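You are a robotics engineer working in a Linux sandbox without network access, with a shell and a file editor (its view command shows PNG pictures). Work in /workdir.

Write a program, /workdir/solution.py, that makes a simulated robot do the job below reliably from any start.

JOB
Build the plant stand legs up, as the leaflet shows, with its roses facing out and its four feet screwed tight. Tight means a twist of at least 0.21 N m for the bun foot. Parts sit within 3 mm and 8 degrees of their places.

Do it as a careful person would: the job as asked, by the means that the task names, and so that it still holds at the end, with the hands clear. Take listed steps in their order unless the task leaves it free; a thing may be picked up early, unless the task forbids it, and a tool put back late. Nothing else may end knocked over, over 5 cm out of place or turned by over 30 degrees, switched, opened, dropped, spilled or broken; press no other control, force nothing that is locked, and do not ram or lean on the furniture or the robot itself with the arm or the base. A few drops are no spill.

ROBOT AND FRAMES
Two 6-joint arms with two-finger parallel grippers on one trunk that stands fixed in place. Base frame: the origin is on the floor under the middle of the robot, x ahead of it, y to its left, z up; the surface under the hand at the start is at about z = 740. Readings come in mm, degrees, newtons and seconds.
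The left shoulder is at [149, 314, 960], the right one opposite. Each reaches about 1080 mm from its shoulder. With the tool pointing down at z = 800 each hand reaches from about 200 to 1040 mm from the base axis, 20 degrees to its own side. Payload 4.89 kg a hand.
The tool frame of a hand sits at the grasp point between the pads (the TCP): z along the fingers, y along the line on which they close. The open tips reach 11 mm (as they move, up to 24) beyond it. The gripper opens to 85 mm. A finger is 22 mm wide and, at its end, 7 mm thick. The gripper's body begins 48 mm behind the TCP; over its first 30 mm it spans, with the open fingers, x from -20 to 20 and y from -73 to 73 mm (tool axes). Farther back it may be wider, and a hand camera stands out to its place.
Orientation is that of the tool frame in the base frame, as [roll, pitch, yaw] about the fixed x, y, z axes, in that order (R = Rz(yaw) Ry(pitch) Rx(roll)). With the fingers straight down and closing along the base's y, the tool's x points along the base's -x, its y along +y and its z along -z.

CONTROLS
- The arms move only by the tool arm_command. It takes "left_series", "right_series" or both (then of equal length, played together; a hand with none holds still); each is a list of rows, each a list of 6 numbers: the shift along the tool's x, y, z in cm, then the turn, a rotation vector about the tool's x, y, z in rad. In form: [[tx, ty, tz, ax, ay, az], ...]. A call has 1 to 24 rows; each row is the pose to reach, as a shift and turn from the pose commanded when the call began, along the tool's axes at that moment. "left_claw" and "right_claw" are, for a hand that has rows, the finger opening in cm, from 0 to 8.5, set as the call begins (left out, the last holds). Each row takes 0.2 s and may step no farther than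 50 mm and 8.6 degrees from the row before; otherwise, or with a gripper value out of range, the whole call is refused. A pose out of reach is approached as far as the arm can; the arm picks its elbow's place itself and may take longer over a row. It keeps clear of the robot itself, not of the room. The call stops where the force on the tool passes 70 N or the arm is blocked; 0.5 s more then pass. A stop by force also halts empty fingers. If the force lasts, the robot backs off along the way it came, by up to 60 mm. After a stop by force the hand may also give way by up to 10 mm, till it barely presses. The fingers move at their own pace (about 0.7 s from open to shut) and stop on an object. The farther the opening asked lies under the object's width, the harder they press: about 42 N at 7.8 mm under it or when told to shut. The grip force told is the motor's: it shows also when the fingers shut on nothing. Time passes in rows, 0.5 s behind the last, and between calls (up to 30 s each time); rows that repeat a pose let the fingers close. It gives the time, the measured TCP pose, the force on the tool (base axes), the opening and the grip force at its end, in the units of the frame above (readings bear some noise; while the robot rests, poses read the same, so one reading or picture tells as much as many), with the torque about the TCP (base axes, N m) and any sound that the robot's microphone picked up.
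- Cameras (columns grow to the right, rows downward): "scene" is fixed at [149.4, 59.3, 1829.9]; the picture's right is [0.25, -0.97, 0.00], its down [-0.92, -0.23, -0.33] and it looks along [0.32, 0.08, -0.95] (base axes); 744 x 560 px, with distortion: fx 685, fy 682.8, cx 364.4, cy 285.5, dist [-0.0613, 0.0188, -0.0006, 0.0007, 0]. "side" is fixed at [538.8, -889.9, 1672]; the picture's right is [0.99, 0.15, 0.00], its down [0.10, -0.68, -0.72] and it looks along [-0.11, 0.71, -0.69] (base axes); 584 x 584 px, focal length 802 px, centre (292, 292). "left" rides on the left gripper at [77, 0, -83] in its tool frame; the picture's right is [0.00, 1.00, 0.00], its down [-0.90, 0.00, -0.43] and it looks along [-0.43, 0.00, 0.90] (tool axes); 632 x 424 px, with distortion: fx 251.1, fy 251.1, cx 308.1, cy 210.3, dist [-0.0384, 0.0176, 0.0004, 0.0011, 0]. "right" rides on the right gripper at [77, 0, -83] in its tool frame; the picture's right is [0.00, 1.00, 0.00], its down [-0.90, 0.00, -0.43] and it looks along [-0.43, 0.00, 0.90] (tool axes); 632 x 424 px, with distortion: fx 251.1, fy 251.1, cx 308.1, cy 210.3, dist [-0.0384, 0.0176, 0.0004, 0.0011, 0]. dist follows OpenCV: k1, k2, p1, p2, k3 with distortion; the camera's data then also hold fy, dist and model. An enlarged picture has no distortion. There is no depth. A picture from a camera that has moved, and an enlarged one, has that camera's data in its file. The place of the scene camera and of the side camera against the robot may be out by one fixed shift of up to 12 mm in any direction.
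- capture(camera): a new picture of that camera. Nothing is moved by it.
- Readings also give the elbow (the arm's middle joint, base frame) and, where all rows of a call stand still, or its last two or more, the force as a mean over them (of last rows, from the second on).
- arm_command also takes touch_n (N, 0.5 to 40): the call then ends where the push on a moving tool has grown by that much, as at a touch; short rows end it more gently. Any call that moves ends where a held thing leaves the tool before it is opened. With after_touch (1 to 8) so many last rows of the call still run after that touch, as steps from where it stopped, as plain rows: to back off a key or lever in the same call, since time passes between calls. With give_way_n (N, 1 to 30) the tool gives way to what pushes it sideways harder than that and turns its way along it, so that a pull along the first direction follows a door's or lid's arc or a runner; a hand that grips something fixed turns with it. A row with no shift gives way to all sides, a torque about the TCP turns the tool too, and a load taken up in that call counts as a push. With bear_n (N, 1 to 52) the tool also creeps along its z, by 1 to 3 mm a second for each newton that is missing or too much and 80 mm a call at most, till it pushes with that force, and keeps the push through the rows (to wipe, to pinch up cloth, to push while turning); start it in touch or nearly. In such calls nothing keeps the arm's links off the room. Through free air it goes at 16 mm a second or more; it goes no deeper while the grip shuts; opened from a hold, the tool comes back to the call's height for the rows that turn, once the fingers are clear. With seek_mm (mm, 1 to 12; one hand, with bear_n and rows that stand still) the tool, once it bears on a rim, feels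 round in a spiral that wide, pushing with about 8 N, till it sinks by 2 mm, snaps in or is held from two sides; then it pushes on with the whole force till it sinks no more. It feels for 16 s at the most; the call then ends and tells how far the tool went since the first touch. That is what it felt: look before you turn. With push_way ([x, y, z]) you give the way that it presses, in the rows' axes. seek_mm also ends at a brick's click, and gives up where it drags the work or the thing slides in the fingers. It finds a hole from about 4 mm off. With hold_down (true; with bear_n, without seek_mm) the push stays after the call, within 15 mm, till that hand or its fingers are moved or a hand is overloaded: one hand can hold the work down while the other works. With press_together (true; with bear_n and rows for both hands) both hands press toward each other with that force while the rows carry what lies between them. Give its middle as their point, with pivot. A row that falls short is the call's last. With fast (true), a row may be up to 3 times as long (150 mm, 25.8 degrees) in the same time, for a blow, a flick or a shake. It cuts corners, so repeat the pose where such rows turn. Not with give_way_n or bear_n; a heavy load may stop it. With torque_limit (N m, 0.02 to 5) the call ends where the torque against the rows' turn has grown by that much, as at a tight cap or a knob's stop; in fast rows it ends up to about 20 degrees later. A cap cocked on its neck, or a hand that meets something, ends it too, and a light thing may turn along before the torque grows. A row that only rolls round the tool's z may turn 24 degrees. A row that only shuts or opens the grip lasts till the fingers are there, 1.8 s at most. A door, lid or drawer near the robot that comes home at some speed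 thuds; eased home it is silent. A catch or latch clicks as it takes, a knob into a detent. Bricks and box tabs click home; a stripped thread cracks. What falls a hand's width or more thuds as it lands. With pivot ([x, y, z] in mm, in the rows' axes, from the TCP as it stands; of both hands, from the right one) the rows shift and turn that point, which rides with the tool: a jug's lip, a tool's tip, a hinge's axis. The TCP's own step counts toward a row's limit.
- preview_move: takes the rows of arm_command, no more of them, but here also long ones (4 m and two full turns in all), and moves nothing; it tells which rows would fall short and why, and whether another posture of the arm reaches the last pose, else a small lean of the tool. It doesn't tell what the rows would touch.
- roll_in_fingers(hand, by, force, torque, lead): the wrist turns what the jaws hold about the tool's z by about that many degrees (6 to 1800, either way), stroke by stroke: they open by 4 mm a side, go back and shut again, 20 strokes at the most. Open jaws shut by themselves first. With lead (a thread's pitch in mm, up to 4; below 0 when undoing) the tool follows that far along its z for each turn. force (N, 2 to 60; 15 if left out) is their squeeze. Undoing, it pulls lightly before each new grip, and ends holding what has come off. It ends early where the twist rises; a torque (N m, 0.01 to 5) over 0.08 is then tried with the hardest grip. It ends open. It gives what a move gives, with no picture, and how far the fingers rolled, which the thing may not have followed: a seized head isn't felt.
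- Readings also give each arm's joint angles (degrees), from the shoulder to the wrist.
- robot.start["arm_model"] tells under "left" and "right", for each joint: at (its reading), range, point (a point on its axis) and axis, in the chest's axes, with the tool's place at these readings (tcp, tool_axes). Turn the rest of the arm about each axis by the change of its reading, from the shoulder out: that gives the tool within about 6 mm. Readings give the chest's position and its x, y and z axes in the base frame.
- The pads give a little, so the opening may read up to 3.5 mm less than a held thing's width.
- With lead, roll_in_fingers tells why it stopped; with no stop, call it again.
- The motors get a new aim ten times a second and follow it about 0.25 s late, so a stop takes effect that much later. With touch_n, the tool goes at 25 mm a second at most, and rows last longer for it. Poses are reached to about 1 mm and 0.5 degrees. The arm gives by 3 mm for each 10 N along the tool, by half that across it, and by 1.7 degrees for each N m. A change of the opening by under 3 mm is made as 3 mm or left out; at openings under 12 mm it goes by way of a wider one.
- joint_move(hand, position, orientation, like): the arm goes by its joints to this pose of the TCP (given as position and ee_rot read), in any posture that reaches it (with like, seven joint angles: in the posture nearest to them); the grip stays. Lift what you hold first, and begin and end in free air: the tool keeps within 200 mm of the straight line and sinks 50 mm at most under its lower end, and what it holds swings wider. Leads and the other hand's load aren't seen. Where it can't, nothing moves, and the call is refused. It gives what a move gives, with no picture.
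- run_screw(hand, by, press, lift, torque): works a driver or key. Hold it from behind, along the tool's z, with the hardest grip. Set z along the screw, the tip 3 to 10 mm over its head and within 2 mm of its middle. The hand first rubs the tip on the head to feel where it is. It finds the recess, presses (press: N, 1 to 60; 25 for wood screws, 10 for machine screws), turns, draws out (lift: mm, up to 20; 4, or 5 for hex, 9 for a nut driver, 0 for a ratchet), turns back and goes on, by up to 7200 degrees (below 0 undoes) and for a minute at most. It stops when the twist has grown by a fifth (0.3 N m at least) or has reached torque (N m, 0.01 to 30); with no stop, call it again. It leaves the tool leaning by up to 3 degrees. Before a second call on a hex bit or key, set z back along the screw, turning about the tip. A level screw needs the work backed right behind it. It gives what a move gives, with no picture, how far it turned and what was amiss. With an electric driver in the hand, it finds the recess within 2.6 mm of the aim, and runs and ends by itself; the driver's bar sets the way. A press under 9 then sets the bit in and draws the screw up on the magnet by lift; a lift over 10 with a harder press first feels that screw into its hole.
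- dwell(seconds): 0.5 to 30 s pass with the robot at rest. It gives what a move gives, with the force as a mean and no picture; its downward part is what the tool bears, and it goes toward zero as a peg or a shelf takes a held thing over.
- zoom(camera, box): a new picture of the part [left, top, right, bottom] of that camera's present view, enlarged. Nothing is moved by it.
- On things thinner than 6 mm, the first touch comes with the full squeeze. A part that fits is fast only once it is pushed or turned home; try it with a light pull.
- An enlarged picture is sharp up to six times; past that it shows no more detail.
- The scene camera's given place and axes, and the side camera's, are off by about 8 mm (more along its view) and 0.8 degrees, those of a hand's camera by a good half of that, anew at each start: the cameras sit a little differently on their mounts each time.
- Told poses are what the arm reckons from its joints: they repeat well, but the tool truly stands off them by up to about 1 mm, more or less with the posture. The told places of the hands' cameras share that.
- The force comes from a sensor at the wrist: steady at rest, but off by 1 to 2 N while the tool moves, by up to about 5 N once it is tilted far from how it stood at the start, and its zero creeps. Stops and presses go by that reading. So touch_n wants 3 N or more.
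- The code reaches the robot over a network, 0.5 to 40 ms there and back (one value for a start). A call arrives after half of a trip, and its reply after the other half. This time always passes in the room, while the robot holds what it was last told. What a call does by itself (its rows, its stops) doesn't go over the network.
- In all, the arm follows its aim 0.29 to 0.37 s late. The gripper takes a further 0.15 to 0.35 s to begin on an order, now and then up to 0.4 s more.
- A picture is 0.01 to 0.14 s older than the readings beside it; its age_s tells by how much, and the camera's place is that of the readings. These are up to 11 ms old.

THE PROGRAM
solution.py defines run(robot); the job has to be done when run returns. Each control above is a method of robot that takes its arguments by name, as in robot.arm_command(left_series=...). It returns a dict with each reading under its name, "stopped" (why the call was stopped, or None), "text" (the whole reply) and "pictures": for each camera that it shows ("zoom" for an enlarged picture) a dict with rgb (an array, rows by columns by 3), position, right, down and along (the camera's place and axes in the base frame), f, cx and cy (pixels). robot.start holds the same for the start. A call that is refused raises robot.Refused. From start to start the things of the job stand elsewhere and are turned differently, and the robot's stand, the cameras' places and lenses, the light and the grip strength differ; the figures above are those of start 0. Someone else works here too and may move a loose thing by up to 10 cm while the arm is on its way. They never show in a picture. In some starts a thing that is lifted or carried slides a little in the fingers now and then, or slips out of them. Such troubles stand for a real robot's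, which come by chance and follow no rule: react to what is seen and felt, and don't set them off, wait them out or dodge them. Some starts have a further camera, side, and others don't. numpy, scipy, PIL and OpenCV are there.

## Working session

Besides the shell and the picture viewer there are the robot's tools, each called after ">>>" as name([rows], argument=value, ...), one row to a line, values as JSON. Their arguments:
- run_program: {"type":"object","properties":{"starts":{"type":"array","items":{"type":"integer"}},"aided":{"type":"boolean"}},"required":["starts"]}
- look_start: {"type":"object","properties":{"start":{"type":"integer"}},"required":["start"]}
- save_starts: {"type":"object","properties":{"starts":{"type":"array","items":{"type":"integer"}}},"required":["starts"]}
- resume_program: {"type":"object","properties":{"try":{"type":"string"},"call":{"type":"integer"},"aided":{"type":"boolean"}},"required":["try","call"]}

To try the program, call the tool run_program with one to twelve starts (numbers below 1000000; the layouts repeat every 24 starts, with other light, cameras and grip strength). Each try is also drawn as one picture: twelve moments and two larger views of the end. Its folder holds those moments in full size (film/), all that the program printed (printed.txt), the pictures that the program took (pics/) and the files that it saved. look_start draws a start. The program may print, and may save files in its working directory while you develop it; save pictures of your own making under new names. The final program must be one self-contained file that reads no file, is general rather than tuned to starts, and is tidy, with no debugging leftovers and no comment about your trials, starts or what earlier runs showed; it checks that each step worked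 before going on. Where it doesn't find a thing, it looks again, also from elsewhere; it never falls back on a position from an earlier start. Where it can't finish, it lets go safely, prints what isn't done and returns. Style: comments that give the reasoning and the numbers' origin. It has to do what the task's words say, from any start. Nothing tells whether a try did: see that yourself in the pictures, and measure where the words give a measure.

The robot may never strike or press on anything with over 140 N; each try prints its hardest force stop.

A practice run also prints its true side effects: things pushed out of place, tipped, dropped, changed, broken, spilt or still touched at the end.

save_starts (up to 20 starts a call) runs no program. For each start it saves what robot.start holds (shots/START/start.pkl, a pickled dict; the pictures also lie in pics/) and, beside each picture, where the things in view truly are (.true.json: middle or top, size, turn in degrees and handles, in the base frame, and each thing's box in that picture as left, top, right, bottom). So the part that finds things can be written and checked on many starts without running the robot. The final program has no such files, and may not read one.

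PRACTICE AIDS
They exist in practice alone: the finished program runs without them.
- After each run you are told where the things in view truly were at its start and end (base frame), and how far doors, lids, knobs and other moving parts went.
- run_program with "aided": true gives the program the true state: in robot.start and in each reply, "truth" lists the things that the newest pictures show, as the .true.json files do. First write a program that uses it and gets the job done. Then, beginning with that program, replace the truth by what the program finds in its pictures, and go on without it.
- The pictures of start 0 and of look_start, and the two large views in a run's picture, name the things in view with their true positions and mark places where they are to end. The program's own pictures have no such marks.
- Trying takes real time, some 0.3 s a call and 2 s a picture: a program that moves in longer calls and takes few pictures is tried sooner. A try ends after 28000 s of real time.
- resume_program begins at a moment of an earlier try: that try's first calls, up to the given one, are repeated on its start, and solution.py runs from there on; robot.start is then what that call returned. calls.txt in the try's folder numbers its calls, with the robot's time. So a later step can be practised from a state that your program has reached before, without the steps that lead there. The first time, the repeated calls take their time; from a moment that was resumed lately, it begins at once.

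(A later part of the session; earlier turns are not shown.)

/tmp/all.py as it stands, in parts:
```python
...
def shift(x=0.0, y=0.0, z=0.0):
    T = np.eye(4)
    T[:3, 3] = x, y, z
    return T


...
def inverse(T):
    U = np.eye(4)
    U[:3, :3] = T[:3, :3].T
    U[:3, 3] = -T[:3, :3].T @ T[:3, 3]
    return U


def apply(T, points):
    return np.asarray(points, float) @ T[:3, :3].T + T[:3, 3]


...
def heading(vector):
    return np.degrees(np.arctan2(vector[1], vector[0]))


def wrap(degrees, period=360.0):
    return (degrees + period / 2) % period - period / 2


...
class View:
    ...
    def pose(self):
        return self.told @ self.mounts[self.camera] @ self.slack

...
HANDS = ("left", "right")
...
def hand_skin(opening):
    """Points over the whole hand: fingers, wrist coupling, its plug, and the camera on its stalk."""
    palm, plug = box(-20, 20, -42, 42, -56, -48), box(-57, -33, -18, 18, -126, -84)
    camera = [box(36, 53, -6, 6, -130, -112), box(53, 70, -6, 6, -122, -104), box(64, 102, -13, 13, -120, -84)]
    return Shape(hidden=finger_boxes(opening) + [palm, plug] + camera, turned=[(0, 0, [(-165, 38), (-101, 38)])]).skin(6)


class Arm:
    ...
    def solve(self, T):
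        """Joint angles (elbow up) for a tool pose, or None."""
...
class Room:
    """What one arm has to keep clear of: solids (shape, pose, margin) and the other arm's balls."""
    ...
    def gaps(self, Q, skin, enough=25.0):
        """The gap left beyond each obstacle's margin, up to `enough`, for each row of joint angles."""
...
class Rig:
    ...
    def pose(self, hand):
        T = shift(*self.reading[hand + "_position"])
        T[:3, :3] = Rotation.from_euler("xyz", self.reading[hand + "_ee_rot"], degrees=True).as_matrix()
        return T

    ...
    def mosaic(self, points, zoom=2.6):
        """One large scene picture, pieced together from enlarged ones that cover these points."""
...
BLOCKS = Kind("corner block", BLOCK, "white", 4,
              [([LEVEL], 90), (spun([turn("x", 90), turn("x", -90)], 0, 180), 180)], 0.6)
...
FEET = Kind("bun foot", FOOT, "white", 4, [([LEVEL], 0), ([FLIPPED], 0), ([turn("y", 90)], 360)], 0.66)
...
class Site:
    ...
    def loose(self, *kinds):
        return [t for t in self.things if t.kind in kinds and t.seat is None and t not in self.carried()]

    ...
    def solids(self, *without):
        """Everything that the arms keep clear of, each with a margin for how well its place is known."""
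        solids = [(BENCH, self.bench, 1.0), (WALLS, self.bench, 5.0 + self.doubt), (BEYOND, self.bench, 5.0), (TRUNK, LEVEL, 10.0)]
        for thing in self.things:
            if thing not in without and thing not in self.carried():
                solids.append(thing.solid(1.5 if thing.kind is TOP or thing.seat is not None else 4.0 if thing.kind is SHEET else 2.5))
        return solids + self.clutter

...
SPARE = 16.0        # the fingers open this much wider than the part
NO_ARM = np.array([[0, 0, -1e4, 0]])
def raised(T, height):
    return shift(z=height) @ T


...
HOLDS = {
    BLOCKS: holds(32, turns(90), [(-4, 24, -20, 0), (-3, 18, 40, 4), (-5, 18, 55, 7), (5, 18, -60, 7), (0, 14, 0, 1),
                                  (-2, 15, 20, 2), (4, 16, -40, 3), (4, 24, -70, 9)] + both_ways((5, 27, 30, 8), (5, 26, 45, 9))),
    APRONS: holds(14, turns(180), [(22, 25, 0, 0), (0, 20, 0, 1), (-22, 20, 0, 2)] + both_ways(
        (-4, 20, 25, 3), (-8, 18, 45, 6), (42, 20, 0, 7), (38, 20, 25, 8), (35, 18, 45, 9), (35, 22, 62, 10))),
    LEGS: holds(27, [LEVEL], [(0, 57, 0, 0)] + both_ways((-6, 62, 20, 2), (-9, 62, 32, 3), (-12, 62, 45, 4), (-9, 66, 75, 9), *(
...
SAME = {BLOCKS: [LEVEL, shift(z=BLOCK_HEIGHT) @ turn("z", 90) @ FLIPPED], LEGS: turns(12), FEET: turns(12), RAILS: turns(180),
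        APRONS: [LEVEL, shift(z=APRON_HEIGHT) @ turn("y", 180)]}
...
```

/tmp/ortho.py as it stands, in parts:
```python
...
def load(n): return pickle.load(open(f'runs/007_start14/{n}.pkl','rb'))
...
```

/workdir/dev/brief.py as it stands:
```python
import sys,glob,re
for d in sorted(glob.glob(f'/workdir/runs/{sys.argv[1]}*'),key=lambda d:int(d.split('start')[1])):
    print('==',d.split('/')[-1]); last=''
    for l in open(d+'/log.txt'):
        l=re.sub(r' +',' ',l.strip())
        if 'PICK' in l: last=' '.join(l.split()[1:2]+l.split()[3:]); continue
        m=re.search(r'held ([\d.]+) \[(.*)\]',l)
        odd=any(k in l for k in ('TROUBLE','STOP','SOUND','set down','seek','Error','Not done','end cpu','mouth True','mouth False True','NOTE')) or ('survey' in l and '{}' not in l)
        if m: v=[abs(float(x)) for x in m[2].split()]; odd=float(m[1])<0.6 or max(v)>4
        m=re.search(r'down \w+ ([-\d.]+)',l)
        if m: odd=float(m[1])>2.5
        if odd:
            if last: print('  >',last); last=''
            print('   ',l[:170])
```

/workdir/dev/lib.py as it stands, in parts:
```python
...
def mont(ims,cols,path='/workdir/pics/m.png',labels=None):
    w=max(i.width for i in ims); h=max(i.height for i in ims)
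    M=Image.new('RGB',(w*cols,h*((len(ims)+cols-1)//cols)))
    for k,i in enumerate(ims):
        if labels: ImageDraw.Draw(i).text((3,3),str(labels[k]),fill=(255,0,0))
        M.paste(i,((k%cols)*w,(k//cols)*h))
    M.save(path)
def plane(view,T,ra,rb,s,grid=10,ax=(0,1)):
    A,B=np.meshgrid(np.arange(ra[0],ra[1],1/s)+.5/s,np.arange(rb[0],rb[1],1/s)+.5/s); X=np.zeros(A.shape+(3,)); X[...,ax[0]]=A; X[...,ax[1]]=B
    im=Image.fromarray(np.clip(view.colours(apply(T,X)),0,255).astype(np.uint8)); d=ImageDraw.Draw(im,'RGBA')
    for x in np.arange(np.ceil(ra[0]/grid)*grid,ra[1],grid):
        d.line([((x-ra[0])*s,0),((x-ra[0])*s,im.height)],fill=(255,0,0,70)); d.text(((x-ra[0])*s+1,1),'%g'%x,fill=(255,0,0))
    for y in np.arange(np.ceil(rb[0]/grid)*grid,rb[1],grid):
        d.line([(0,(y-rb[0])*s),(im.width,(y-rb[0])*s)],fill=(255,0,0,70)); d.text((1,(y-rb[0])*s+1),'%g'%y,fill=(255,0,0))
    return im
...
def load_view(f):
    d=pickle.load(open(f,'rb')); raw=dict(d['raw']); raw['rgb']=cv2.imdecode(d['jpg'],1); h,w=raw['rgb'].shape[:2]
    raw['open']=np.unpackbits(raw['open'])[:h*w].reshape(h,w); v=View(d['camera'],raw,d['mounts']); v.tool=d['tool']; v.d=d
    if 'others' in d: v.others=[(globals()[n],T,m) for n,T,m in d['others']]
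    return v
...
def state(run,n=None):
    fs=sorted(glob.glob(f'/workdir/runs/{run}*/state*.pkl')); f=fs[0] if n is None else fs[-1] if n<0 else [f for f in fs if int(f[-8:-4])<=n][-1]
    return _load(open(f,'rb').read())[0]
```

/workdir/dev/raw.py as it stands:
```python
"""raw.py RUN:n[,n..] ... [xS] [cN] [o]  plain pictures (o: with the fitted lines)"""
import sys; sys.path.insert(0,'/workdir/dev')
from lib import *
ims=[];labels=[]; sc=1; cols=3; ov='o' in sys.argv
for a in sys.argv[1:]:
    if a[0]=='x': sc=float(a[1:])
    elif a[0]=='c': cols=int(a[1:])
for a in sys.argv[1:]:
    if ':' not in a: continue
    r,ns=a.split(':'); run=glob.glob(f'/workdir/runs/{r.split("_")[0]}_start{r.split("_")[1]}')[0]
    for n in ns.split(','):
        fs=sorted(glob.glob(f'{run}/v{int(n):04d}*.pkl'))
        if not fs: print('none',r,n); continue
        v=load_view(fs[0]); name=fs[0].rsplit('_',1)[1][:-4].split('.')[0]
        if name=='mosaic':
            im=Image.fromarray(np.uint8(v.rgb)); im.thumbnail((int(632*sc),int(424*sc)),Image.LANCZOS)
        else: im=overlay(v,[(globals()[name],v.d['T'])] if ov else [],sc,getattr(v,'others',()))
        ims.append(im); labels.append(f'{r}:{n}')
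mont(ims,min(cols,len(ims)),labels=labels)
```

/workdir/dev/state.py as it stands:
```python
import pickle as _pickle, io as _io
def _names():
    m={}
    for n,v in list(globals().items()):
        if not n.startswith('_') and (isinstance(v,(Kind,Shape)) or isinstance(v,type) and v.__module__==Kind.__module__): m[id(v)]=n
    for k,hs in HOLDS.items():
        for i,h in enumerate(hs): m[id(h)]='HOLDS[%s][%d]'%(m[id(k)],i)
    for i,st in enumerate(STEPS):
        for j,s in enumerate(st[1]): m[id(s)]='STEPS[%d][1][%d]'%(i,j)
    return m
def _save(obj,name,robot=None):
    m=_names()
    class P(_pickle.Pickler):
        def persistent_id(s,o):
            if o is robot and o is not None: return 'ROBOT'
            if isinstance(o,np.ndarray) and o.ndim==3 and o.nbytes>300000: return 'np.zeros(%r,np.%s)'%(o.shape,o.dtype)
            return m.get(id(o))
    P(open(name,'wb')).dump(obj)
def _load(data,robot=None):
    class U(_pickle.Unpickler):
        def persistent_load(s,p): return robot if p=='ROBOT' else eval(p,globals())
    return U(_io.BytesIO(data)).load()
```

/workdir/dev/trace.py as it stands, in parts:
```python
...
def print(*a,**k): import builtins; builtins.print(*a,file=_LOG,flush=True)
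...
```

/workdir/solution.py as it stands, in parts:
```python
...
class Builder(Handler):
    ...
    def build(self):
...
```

```bash
cd /workdir; python3 dev/brief.py 021; cat /tmp/t9.py /tmp/sub.py
```

```text
== 021_start2
  > c33 corner block [ 710. -224. 760.] right lean -20 cost 0.8
    118 c42 TROUBLE the fingers shut to 0 mm on the corner block
  > c107 corner block [ 919. -185. 760.] right lean -20 cost 1.2
    down True 134.4 [-1.5 -0.2 1.5]
    down True 134.6 [-1.2 0. 1.3]
  > c142 corner block [1038. -287. 760.] right lean 30 cost 2.1
    mouth False True 4.3 [-1.5 -1.1 0.3] [ 18. -29. -4.]
    mouth True True -1.3 [-2.4 -0.5 -0.7] [ 20. -17. -1.]
    seek -80.8 ['the right tool went since the first touch: [0.3, 1.8, -56.5]']
  > c250 apron [ 587. -624. 766.] right lean 0 cost 0.4
    470 c260 held 0.38 [ 0.6 -0.1 3.8 7.1]
    470 c260 TROUBLE the apron is not to be seen between the fingers
    487 c272 set down at [ 318. -669. 740.]
    491 c273 TROUBLE the right arm stopped on its way: fell short
    506 c286 set down at [ 318. -669. 740.]
    512 c288 held 0.30 [ 0. 0. -0. 0.]
    512 c288 TROUBLE the apron is not to be seen between the fingers
    528 c301 set down at [ 318. -669. 740.]
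    535 c303 held 0.49 [ 1.4 -0.3 12. -5.1]
  > c308 apron [ 319. -670. 760.] right lean 0 cost 0.4
    544 c310 TROUBLE the apron is no longer where it was
  > c532 cross rail [ 494. -799. 746.] right lean -180 cost 0.0
    down True 4.9 [ 0.8 -1. 2.5]
    down True 4.9 [-0.2 -0.9 2.4]
    down True 4.7 [ 0. -1.8 2.6]
    down True 5.3 [ 0.8 -0.6 2.6]
    down True 5.4 [ 0.7 -0.9 2.2]
    down True 5.3 [ 0.4 -0.8 2.5]
    down True 5.6 [ 0.1 -0.2 2.5]
    down True 5.6 [ 0.3 -0.5 2.9]
    1092 c591 TROUBLE the cross rail sticks above its seat
    Not done: the cross rail sticks above its seat
    1092 c591 end cpu 73
== 021_start3
  > c34 corner block [ 768. -325. 760.] right lean -20 cost 0.8
    104 c37 TROUBLE the corner block is no longer where it was
  > c315 leg [ 953. -267. 787.] right lean 20 cost 0.7
    583 c327 TROUBLE the leg sits too badly in the fingers
    598 c339 set down at [ 670. -874. 740.]
  > c467 cross rail [ 465. -730. 746.] right lean -180 cost 0.1
    down True 3.5 [-0.2 -0.8 -0.5]
  > c504 bun foot [ 849. -272. 753.] right lean 0 cost 0.1
    1268 c529 STOP the twist at the wrist rose to the torque asked for
  > c534 bun foot [ 826. -124. 753.] right lean 0 cost 0.1
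    1297 c546 TROUBLE the stand is no longer where it was
    1312 c558 set down at [ 575. -800. 740.]
  > c566 bun foot [ 575. -800. 753.] right lean 0 cost 0.0
    1610 c590 STOP the twist at the wrist rose to the torque asked for
  > c595 bun foot [ 696. -310. 753.] right lean 0 cost 0.1
    1876 c619 STOP the twist at the wrist rose to the torque asked for
  > c624 bun foot [ 920. -149. 753.] right lean 20 cost 0.6
    1893 c633 set down at [ 893. -185. 740.]
  > c641 bun foot [ 893. -185. 753.] right lean 0 cost 0.0
    2112 c665 STOP the twist at the wrist rose to the torque asked for
    2119 c671 end cpu 81
== 021_start9
  > c93 leg [ 929. -232. 787.] right lean 0 cost 0.6
    218 c101 set down at [ 636. -858. 740.]
  > c110 corner block [ 972. -269. 760.] right lean -20 cost 1.2
    299 c140 TROUBLE no hand can get at a corner block
    308 c148 TROUBLE no hand can get at a corner block
    314 c154 TROUBLE no hand can get at a corner block
    320 c160 TROUBLE no hand can get at a corner block
    326 c166 TROUBLE no hand can get at a corner block
    332 c172 TROUBLE no hand can get at a corner block
    Not done: no hand can get at a corner block
    332 c172 end cpu 40
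== 021_start11
  > c237 apron [ 783. -218. 759.] right lean 0 cost 0.3
    436 c246 set down at [567. 224. 740.]
  > c288 leg [689. 438. 787.] left lean 0 cost 0.1
    532 c300 TROUBLE the leg sits too badly in the fingers
    542 c307 set down at [ 629. -225. 740.]
  > c466 cross rail [ 713. -126. 746.] left lean -180 cost 0.2
    down True 3.7 [-0.7 -0.2 1.9]
    down True 3.6 [-1. -0.2 1.3]
  > c508 bun foot [518. 292. 753.] left lean 0 cost 0.1
    1288 c533 STOP the twist at the wrist rose to the torque asked for
  > c538 bun foot [561. 514. 753.] left lean 20 cost 0.7
    1316 c547 set down at [ 793. -105. 740.]
  > c556 bun foot [ 793. -105. 753.] left lean 0 cost 1.3
    1610 c580 STOP the twist at the wrist rose to the torque asked for
  > c585 bun foot [886. 507. 753.] left lean 20 cost 0.7
    1628 c593 set down at [ 674. -120. 740.]
  > c602 bun foot [ 674. -120. 753.] left lean 0 cost 0.1
    1850 c626 STOP the twist at the wrist rose to the torque asked for
    1856 c631 TROUBLE no hand can get at a bun foot
    1864 c637 TROUBLE no hand can get at a bun foot
    1869 c641 TROUBLE no hand can get at a bun foot
    1873 c645 TROUBLE no hand can get at a bun foot
    1878 c649 TROUBLE no hand can get at a bun foot
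    Not done: no hand can get at a bun foot
    1878 c649 end cpu 84
== 021_start12
  > c92 corner block [595. 619. 760.] left lean -20 cost 1.3
    234 c101 TROUBLE the fingers shut to 0 mm on the corner block
  > c467 bun foot [529. 626. 753.] left lean 0 cost 0.1
    1211 c491 STOP the twist at the wrist rose to the torque asked for
  > c496 bun foot [571. 686. 753.] left lean 0 cost 0.1
    mouth False True -8.2 [-0.5 0.3 0. ] [-8. 5. 3.]
    1516 c520 STOP the twist at the wrist rose to the torque asked for
  > c525 bun foot [1005. 686. 753.] left lean 32 cost 1.4
    1534 c533 set down at [684. 59. 740.]
  > c542 bun foot [684. 59. 753.] left lean 0 cost 0.0
    1864 c566 STOP the twist at the wrist rose to the torque asked for
  > c571 bun foot [666. 774. 753.] left lean 32 cost 5.1
    1881 c580 set down at [684. 59. 740.]
  > c589 bun foot [684. 59. 753.] left lean 0 cost 0.0
    2113 c609 STOP the twist at the wrist rose to the torque asked for
    2119 c615 end cpu 82
== 021_start19
  > c117 corner block [761. 555. 759.] left lean -40 cost 5.5
    256 c127 set down at [642. 357. 739.]
  > c253 apron [ 802. -258. 759.] right lean 0 cost 0.1
    465 c262 set down at [ 598. -273. 740.]
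  > c450 cross rail [ 661. -178. 746.] left lean -180 cost 0.2
    791 c460 held 0.95 [ 2.1 -0.5 -4.5 -6.9]
    mouth True True -4.0 [ 0.1 -0.2 1. ] [10. 2. 3.]
    down True 11.5 [0.2 0.3 1.7]
    862 c491 held 0.95 [ 1.7 -0.2 2. -8. ]
    down True 9.8 [0.1 0.2 1.6]
    down True 9.9 [0.3 0.5 1.5]
    down True 9.6 [-0.2 -0.5 1.8]
    down True 9.8 [0.7 0.3 1.5]
    down True 9.8 [0.1 0.4 1.6]
    down True 9.2 [0. 0.1 1.3]
    down True 9.7 [0.2 0. 1.8]
    954 c518 TROUBLE the cross rail sticks above its seat
    980 c531 set down at [ 688. -213. 752.]
    980 c531 TROUBLE the left arm finds no way
    991 c542 set down at [ 688. -213. 752.]
    991 c542 TROUBLE the left arm finds no way
    1003 c553 set down at [ 688. -213. 752.]
    1003 c553 TROUBLE the left arm finds no way
    1013 c564 set down at [ 688. -213. 752.]
    1013 c564 TROUBLE the left arm finds no way
    1024 c575 set down at [ 688. -213. 752.]
    1024 c575 TROUBLE the left arm finds no way
    Not done: the left arm finds no way
    1024 c575 end cpu 69
import sys; sys.path.insert(0,'/workdir/dev'); sys.path.insert(0,'/tmp')
from t7 import *
def site_for(s):
    rig,v,m,b,st=calibrated(s); site=Site(b); site.things=[st]; site.doubt=0
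    top=site.take_in(m,False); site.clutter=find_clutter(top); site.seen=top.seen
    return rig,site
def dry(rig,site):
    busy='left'; out=[]; t0=time.time()
    for kind,seats,n in STEPS:
        seats=[x for x in seats if not any(t.kind is kind and abs(t.seat[:3,0]@x[:3,0])>.9 and kind is RAILS for t in site.built_in())]
        tries=0
        while n and tries<8:
            tries+=1; t=time.time()
            if not site.loose(kind): out.append('NONE '+kind.name); break
            plan=Planner(rig,site).next_move(site.loose(kind),seats,busy)
            if not plan: out.append('FAIL %s %s'%(kind.name,[apply(inverse(site.bench),p.middle).round() for p in site.loose(kind)])); break
            part,pick,put,seat=plan; busy=pick.hand
            lean=np.degrees(np.arctan2(pick.hold.tool[2,0]*-1,abs(pick.hold.tool[2,2])*np.sign(-pick.hold.tool[2,2])))
            out.append('%s%s%s%d(%.0f,%.0f%s)%s'%('*' if seat is None else '',part.kind.name.split()[-1][0].upper(),busy[0],round(lean),pick.cost,put.cost,'e%d'%put.early if put.early else '', ' %.0fs'%(time.time()-t) if time.time()-t>2 else ''))
            part.pose=put.pose
            if seat is not None:
                part.seat=seat; seats=[x for x in seats if x is not seat]; n-=1
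    return ' '.join(out)+' T=%.0f'%(time.time()-t0)
if __name__=='__main__':
  for s in S:
    rig,site=site_for(s); print(s,{k.name:n for k,n in site.missing().items() if n},len(site.clutter),dry(rig,site),flush=True)
def sub(f,a,b,n=1):
    f='/workdir/src/'+f if '/' not in f else f
    s=open(f).read(); assert a in s,(f,a); open(f,'w').write(s.replace(a,b) if n==0 else s.replace(a,b,n))
def between(f,a,b,new):
    f='/workdir/src/'+f if '/' not in f else f
    s=open(f).read(); i=s.index(a); j=s.index(b,i+1) if b else len(s); open(f,'w').write(s[:i]+new+s[j:])
```

```bash
cd /workdir; cat /tmp/t7.py; ls shots | tr '\n' ' '; python3 - <<'E'
import json,glob
f=glob.glob('/workdir/shots/9/pics/*scene*.true.json')[0]
d=json.load(open(f)); print(d.keys())
for t in d['things']: print({k:v for k,v in t.items() if k!='box'})
E
ls runs/021_start9 | head -30 | tr '\n' ' '
```

```text
import sys; sys.path.insert(0,'/workdir/dev')
from lib import *
ims=[]; S=[int(a) for a in sys.argv[1:]] or list(mosaics())
def calibrated(s):
    rig,v,m=load_mosaic(s); b=find_bench(v); st=find_top(m,b)
    tr=[t for t in truth(s) if t['name']=='stand top'][0]
    y=heading(st.pose[:3,0]); y+=wrap(tr['yaw']-y,90)
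    T=shift(*tr['centre'][:2],740)@turn('z',y)
    rig.mounts['scene']=inverse(m.told)@T@inverse(st.pose)@m.pose
    st.pose=T
    return rig,v,m,find_bench(v),st
if __name__=='__main__':
  for s in S:
    rig,v,m,b,st=calibrated(s); t=time.time()
    top=TopView(m,b); known=[find_leaflet(top),st]; top.blank(known[0]); top.blank(st); W={k:k.count for k in (TOP,PEGS,RACKS)+PARTS}
    find_things(top,[PEGS,RACKS],known,W); t1=time.time()
    find_things(top,PARTS,known,W); cl=find_clutter(top)
    print(s,'%.1f %.1f'%(t1-t,time.time()-t1),{k.name[-5:]:[round(x.support,2) for x in known if x.kind is k] for k in (SHEET,TOP,PEGS,RACKS)+PARTS})
    bad=[]
    for tr in truth(s):
        c=np.array(tr['centre']); x=min(known,key=lambda x:norm(x.middle-c)); d=x.middle-c
        dy=wrap(heading(x.pose[:3,0])-tr['yaw'],180 if x.kind is RAILS else 360) if x.kind in (BLOCKS,APRONS,RAILS) else 0
        dt=np.degrees(np.arccos(np.clip(x.pose[2,2],-1,1)))-tr['tilt']
        if norm(d)>4 or abs(dy)>4 or abs(dt)>5: bad.append((tr['name'],d.round(),round(dy),round(dt)))
    print('   ',bad,[c[0].boxes[0].T.round().astype(int).ravel().tolist() for c in cl if c[0].boxes[0][1,1]>-900])
    im=overlay(m,[(x.shape,x.pose) for x in known]); ims.append(im.resize((im.width*2//(2 if len(S)==1 else 4),im.height*2//(2 if len(S)==1 else 4)),Image.LANCZOS))
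  mont(ims[:4],2 if len(S)>1 else 1,labels=S)
0 1 10 11 12 13 14 15 16 17 18 19 2 20 21 22 23 3 4 5 6 7 8 9 dict_keys(['time_s', 'things'])
{'name': 'stand top', 'centre': [749.0, -469.0, 828.0], 'size': [200.0, 200.0, 175.0], 'yaw': -139.0, 'tilt': 0, 'foot_top_z': [740.0, 915.0]}
{'name': 'corner block', 'centre': [621.0, -380.0, 760.0], 'size': [32.0, 32.0, 40.0], 'yaw': 90.0, 'tilt': 0, 'foot_top_z': [740.0, 780.0]}
{'name': 'rose apron', 'centre': [348.0, -702.0, 760.0], 'size': [120.0, 16.0, 39.0], 'yaw': -21.0, 'tilt': 0, 'foot_top_z': [740.0, 779.0]}
{'name': 'turned leg', 'centre': [929.0, -230.0, 787.0], 'size': [30.0, 30.0, 95.0], 'yaw': -173.0, 'tilt': 0, 'foot_top_z': [740.0, 835.0]}
{'name': 'corner block', 'centre': [972.0, -268.0, 760.0], 'size': [32.0, 32.0, 40.0], 'yaw': 130.0, 'tilt': 0, 'foot_top_z': [740.0, 780.0]}
{'name': 'rose apron', 'centre': [407.0, -505.0, 760.0], 'size': [120.0, 16.0, 39.0], 'yaw': -138.0, 'tilt': 0, 'foot_top_z': [740.0, 779.0]}
{'name': 'turned leg', 'centre': [818.0, -198.0, 787.0], 'size': [30.0, 30.0, 95.0], 'yaw': 31.0, 'tilt': 0, 'foot_top_z': [740.0, 835.0]}
{'name': 'corner block', 'centre': [1127.0, -368.0, 760.0], 'size': [32.0, 32.0, 40.0], 'yaw': 26.0, 'tilt': 0, 'foot_top_z': [740.0, 780.0]}
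{'name': 'rose apron', 'centre': [584.0, -606.0, 766.0], 'size': [120.0, 16.0, 39.0], 'yaw': -147.0, 'tilt': 0, 'foot_top_z': [746.0, 785.0]}
{'name': 'turned leg', 'centre': [863.0, -155.0, 787.0], 'size': [30.0, 30.0, 95.0], 'yaw': 138.0, 'tilt': 0, 'foot_top_z': [740.0, 835.0]}
{'name': 'corner block', 'centre': [787.0, -301.0, 760.0], 'size': [32.0, 32.0, 40.0], 'yaw': 179.0, 'tilt': 0, 'foot_top_z': [740.0, 780.0]}
{'name': 'rose apron', 'centre': [622.0, -665.0, 766.0], 'size': [120.0, 16.0, 39.0], 'yaw': -147.0, 'tilt': 0, 'foot_top_z': [746.0, 785.0]}
{'name': 'turned leg', 'centre': [705.0, -268.0, 787.0], 'size': [30.0, 30.0, 95.0], 'yaw': -164.0, 'tilt': 0, 'foot_top_z': [740.0, 835.0]}
{'name': 'cross rail', 'centre': [488.0, -676.0, 746.0], 'size': [228.0, 20.0, 12.0], 'yaw': -43.0, 'tilt': 0, 'foot_top_z': [740.0, 752.0]}
{'name': 'cross rail', 'centre': [456.0, -725.0, 746.0], 'size': [228.0, 20.0, 12.0], 'yaw': -44.0, 'tilt': 180, 'foot_top_z': [740.0, 752.0]}
{'name': 'bun foot', 'centre': [856.0, -255.0, 753.0], 'size': [32.0, 32.0, 27.0], 'yaw': -143.0, 'tilt': 0, 'foot_top_z': [740.0, 767.0]}
calls.txt film film.png log.txt pics printed.txt solution.py state0033.pkl state0042.pkl state0063.pkl state0071.pkl state0093.pkl state0110.pkl state0119.pkl state0140.pkl state0148.pkl state0154.pkl state0160.pkl state0166.pkl state0172.pkl v0006_STAND.pkl v0008_STAND.pkl v0010_STAND.pkl v0013_STAND.pkl v0018_STAND.pkl v0020_STAND.pkl v0022_STAND.pkl v0024_STAND.pkl v0033_mosaic.pkl v0036_BLOCK.pkl 
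```

```bash
cd /workdir; python3 dev/raw.py 021_9:$(ls runs/021_start9/*mosaic.pkl | tail -1 | sed 's/.*v0*\([0-9]*\)_.*/\1/') 021_11:$(ls runs/021_start11/*mosaic.pkl | tail -1 | sed 's/.*v0*\([0-9]*\)_.*/\1/') x1.3
```

```text
(no output)
```

View /workdir/pics/m.png

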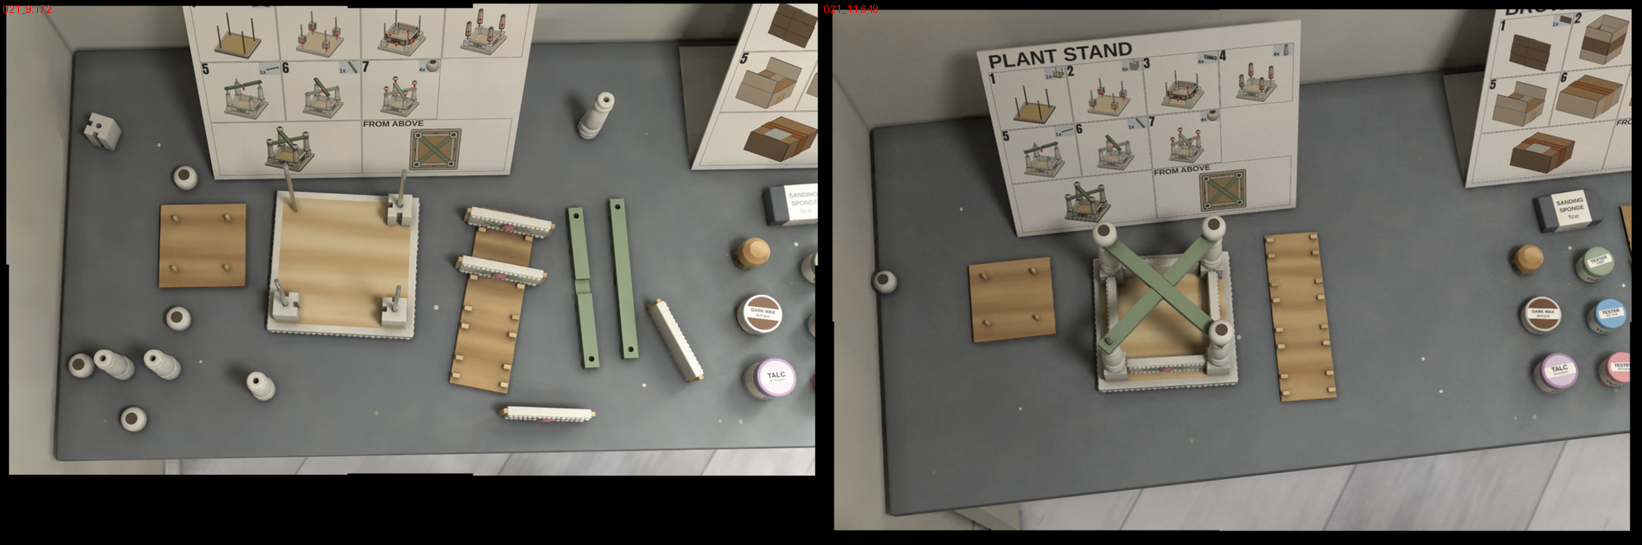

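```bash
cd /workdir; cat > /tmp/d1.py <<'E'
import sys; sys.path.insert(0,'/workdir/dev')
from lib import *
def nm(shape): return next((n for n,v in globals().items() if v is shape),'?')
def diag(rig,site,part,top=8):
    sol=site.solids(part); names=[nm(s[0]) for s in sol]+['self','other']
    out=[]
    for hand in HANDS:
        room=Room(rig.arms[hand],sol,NO_ARM)
        for hold in HOLDS[part.kind]:
            for S in SAME[part.kind]:
                tool=part.pose@S@hold.tool
                tilt=np.degrees(np.arccos(np.clip(-tool[2,2],-1,1)))
                if tilt>77 or abs(tool[2,1])>.3: continue
                Q=[room.arm.solve(raised(tool,h)) for h in (0,30,60)]
                if any(q is None for q in Q): continue
                g=np.minimum(room.gaps(np.array(Q),hand_skin(hold.width+SPARE),20).min(0),room.gaps(np.array(Q[:1]),hand_skin(hold.width),20)[0])
                gl=room.gaps(np.array(Q),np.zeros((2,3))-[0,0,60],20).min(0)
                out.append((g.min(),hand,round(tilt),'az',round(wrap(heading(-tool[:3,2])-heading(site.bench[:3,0]))),'camup' if tool[2,0]>0 else 'camdn',Q[0].round(),[(names[k],round(g[k]),'L' if gl[k]<=g[k]+.1 else '') for k in np.argsort(g)[:3] if g[k]<3]))
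    for o in sorted(out,key=lambda o:-o[0])[:top]: print('   %.0f'%o[0],*o[1:])
if __name__=='__main__':
  for run,kind in (('021_start9',BLOCKS),('021_start11',FEET)):
    b=state(run,-1); site=b.site; part=site.loose(kind)[0]
    print(run,part.middle,apply(inverse(site.bench),part.middle),'bench yaw',heading(site.bench[:3,0]),'shoulders',[apply(inverse(site.bench),a.base*a.mirror) for a in b.rig.arms.values()])
    diag(b.rig,site,part)
  a=b.rig.arms['left']; print(a.upper,a.fore,a.wrist,a.tool,a.offsets,a.base,a.limits)
E
python3 /tmp/d1.py; ls shots/9 shots/9/pics; python3 - <<'E'
import json,glob,collections
for s in range(24):
    names=collections.Counter()
    seen={}
    for f in glob.glob(f'/workdir/shots/{s}/pics/*.true.json'):
        for t in json.load(open(f))['things']: seen[(t['name'],tuple(t['centre']))]=t
    print(s,dict(collections.Counter(k[0].split()[-1] for k in seen)))
E
```

```text
021_start9 [1127.68 -369.74  759.84] [462.36 -56.68  19.99] bench yaw -44.99996923353414 shoulders [array([-850.83, -253.32,  221.08]), array([-256.86, -847.29,  220.6 ])]
021_start11 [836.24 627.09 753.2 ] [340.06 -18.03  13.24] bench yaw 0.17979289402443813 shoulders [array([-437.06, -222.63,  219.61]), array([ -439.69, -1062.62,   219.84])]
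   0 left 57 az -96 camup [  -9.   64.   73.  159.  144. -117.] [('WALLS', 0, ''), ('BENCH', 1, '')]
   0 left 57 az -84 camup [ -9.  65.  64. 134. 147. -95.] [('WALLS', 0, ''), ('BENCH', 1, '')]
   -1 left 45 az -84 camdn [-11.  61.  66. 132. 135.  83.] [('WALLS', -1, ''), ('BENCH', 1, ''), ('PEG_BOARD', 2, '')]
   -1 left 45 az -96 camup [ -12.   59.   74.  150.  132. -114.] [('WALLS', -1, ''), ('BENCH', 1, '')]
   -1 left 45 az -84 camup [-11.  61.  66. 132. 135. -97.] [('WALLS', -1, ''), ('BENCH', 1, '')]
   -3 left 45 az -96 camdn [-12.  59.  74. 150. 132.  66.] [('PEG_BOARD', -3, ''), ('WALLS', -1, ''), ('BENCH', 1, '')]
   -3 left 66 az -96 camup [  -8.   69.   70.  168.  153. -121.] [('PEG_BOARD', -3, ''), ('BENCH', 1, ''), ('WALLS', 1, '')]
   -5 left 57 az -108 camup [ -11.   63.   79.  179.  137. -135.] [('WALLS', -5, ''), ('BENCH', 1, '')]
425.05179575099953 391.9476239674532 99.99686999999999 242.03296000000003 [   0.   -137.97 -137.97   -7.01   -7.02 -133.99 -133.67] [ 59.9 420.  960. ] [[-164.  164.]
 [ -89.  106.]
 [  16.  158.]
 [ -60.  267.]
 [  25.  155.]
 [-169.  169.]]
shots/9:
pics
start.pkl

shots/9/pics:
000_left.json
000_left.png
000_left.true.json
000_right.json
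000_right.png
000_right.true.json
000_scene.json
000_scene.png
000_scene.true.json
000_side.json
000_side.png
000_side.true.json
0 {'top': 1, 'block': 4, 'apron': 4, 'leg': 4, 'rail': 2, 'foot': 1}
1 {'top': 1, 'block': 4, 'apron': 4, 'leg': 4, 'rail': 2, 'foot': 1}
2 {}
3 {'top': 1, 'block': 4, 'apron': 4, 'leg': 4, 'rail': 2, 'foot': 1}
4 {'top': 1, 'block': 4, 'apron': 4, 'leg': 4, 'rail': 2, 'foot': 1}
5 {'top': 1, 'block': 4, 'apron': 4, 'leg': 4, 'rail': 2, 'foot': 1}
6 {'top': 1, 'block': 4, 'apron': 4, 'leg': 4, 'rail': 2, 'foot': 1}
7 {'top': 1, 'block': 4, 'apron': 4, 'leg': 4, 'rail': 2, 'foot': 1}
8 {'top': 1, 'block': 4, 'apron': 4, 'leg': 4, 'rail': 2, 'foot': 1}
9 {'top': 1, 'block': 4, 'apron': 4, 'leg': 4, 'rail': 2, 'foot': 1}
10 {'top': 1, 'block': 4, 'apron': 4, 'leg': 4, 'rail': 2, 'foot': 1}
11 {'top': 1, 'block': 4, 'apron': 4, 'leg': 4, 'rail': 2, 'foot': 1}
12 {'top': 1, 'block': 4, 'apron': 4, 'leg': 4, 'rail': 2, 'foot': 1}
13 {'top': 1, 'block': 4, 'apron': 4, 'leg': 4, 'rail': 2, 'foot': 1}
14 {'top': 1, 'block': 4, 'apron': 4, 'leg': 4, 'rail': 2, 'foot': 1}
15 {'top': 1, 'block': 4, 'apron': 4, 'leg': 4, 'rail': 2, 'foot': 1}
16 {'top': 1, 'block': 4, 'apron': 4, 'leg': 4, 'rail': 2, 'foot': 1}
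17 {'top': 1, 'block': 4, 'apron': 4, 'leg': 4, 'rail': 2, 'foot': 1}
18 {'top': 1, 'block': 4, 'apron': 4, 'leg': 4, 'rail': 2, 'foot': 1}
19 {'top': 1, 'block': 4, 'apron': 4, 'leg': 4, 'rail': 2, 'foot': 1}
20 {'top': 1, 'block': 4, 'apron': 4, 'leg': 4, 'rail': 2, 'foot': 1}
21 {'top': 1, 'block': 4, 'apron': 4, 'leg': 4, 'rail': 2, 'foot': 1}
22 {'top': 1, 'block': 4, 'apron': 4, 'leg': 4, 'rail': 2, 'foot': 1}
23 {'top': 1, 'block': 4, 'apron': 4, 'leg': 4, 'rail': 2, 'foot': 1}
```

```bash
cd /workdir; cat > /tmp/d2.py <<'E'
import sys; sys.path.insert(0,'/workdir/dev')
from lib import *
ims=[]
for run in ('021_start9','021_start11','021_start2','021_start12'):
    b=state(run,-1); f=sorted(glob.glob(f'runs/{run}/*mosaic.pkl'))[-1]; v=load_view(f)
    v.rgb=np.clip((v.rgb-40)*2,0,255)
    ims.append(plane(v,b.site.bench@shift(600,0,0),(-60,50),(-50,50),3.5,10))
    print(run,apply(inverse(b.site.bench),v.eye))
mont(ims,4)
E
python3 /tmp/d2.py
```

```text
021_start9 [ -43.45 -415.58 1091.44]
021_start11 [-203.24 -398.39 1427.11]
021_start2 [-200.88 -549.92 1286.57]
021_start12 [ -41.89 -325.94 1075.4 ]
```

View /workdir/pics/m.png

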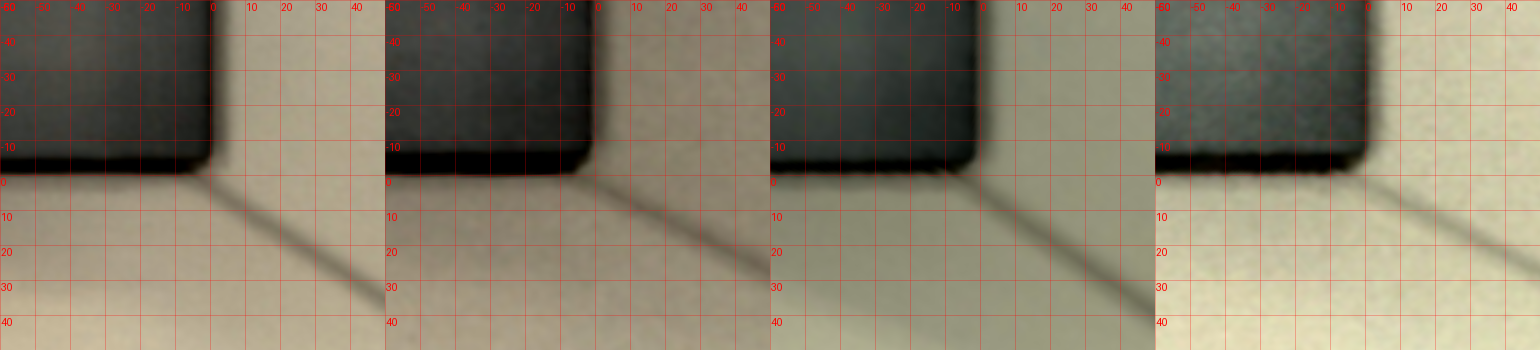

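```bash
cd /workdir; cat > dev/build.py <<'E'
"""build.py            tidy file
build.py t [hook.py]         with trace; the hook runs at import
build.py t RUN N [hook.py]   resume from state N of that run"""
import sys,glob,os,base64,zlib
files=sorted(glob.glob('/workdir/src/*.py'))
s=''.join(open(f).read() for f in files)
a=sys.argv[1:]
if a:
    st=hook=extra=''
    if len(a)==2: extra=open(a[1]).read()
    if len(a)>2:
        f=glob.glob(f'/workdir/runs/{a[1]}*/state{int(a[2]):04d}.pkl')[0]; print(f)
        st=base64.b64encode(zlib.compress(open(f,'rb').read())).decode()
    if len(a)>3: hook=open(a[3]).read()
    s+='\n\n'+open('/workdir/dev/state.py').read()+open('/workdir/dev/trace.py').read()+f'_RESUME={st!r}\n_HOOK={hook!r}\n'+extra
open('/workdir/solution.py','w').write(s); compile(s,'solution.py','exec'); print(len(s.splitlines()),'lines')
E
echo "Builder.build=lambda s:_dump(s)" > /tmp/h_survey.py; python3 dev/build.py t /tmp/h_survey.py; ls runs/*/mosaic.pkl | tr '\n' ' '; ls runs/*/state*.pkl | cut -d/ -f2 | uniq | tr '\n' ' '
```

```text
2300 lines
runs/009_start0/mosaic.pkl runs/009_start1/mosaic.pkl runs/009_start17/mosaic.pkl runs/009_start5/mosaic.pkl runs/010_start0/mosaic.pkl runs/010_start10/mosaic.pkl runs/010_start19/mosaic.pkl runs/010_start21/mosaic.pkl runs/010_start23/mosaic.pkl runs/010_start4/mosaic.pkl runs/010_start6/mosaic.pkl runs/010_start8/mosaic.pkl 016_start5 018_start5 019_start5 021_start11 021_start12 021_start19 021_start2 021_start3 021_start9 
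```

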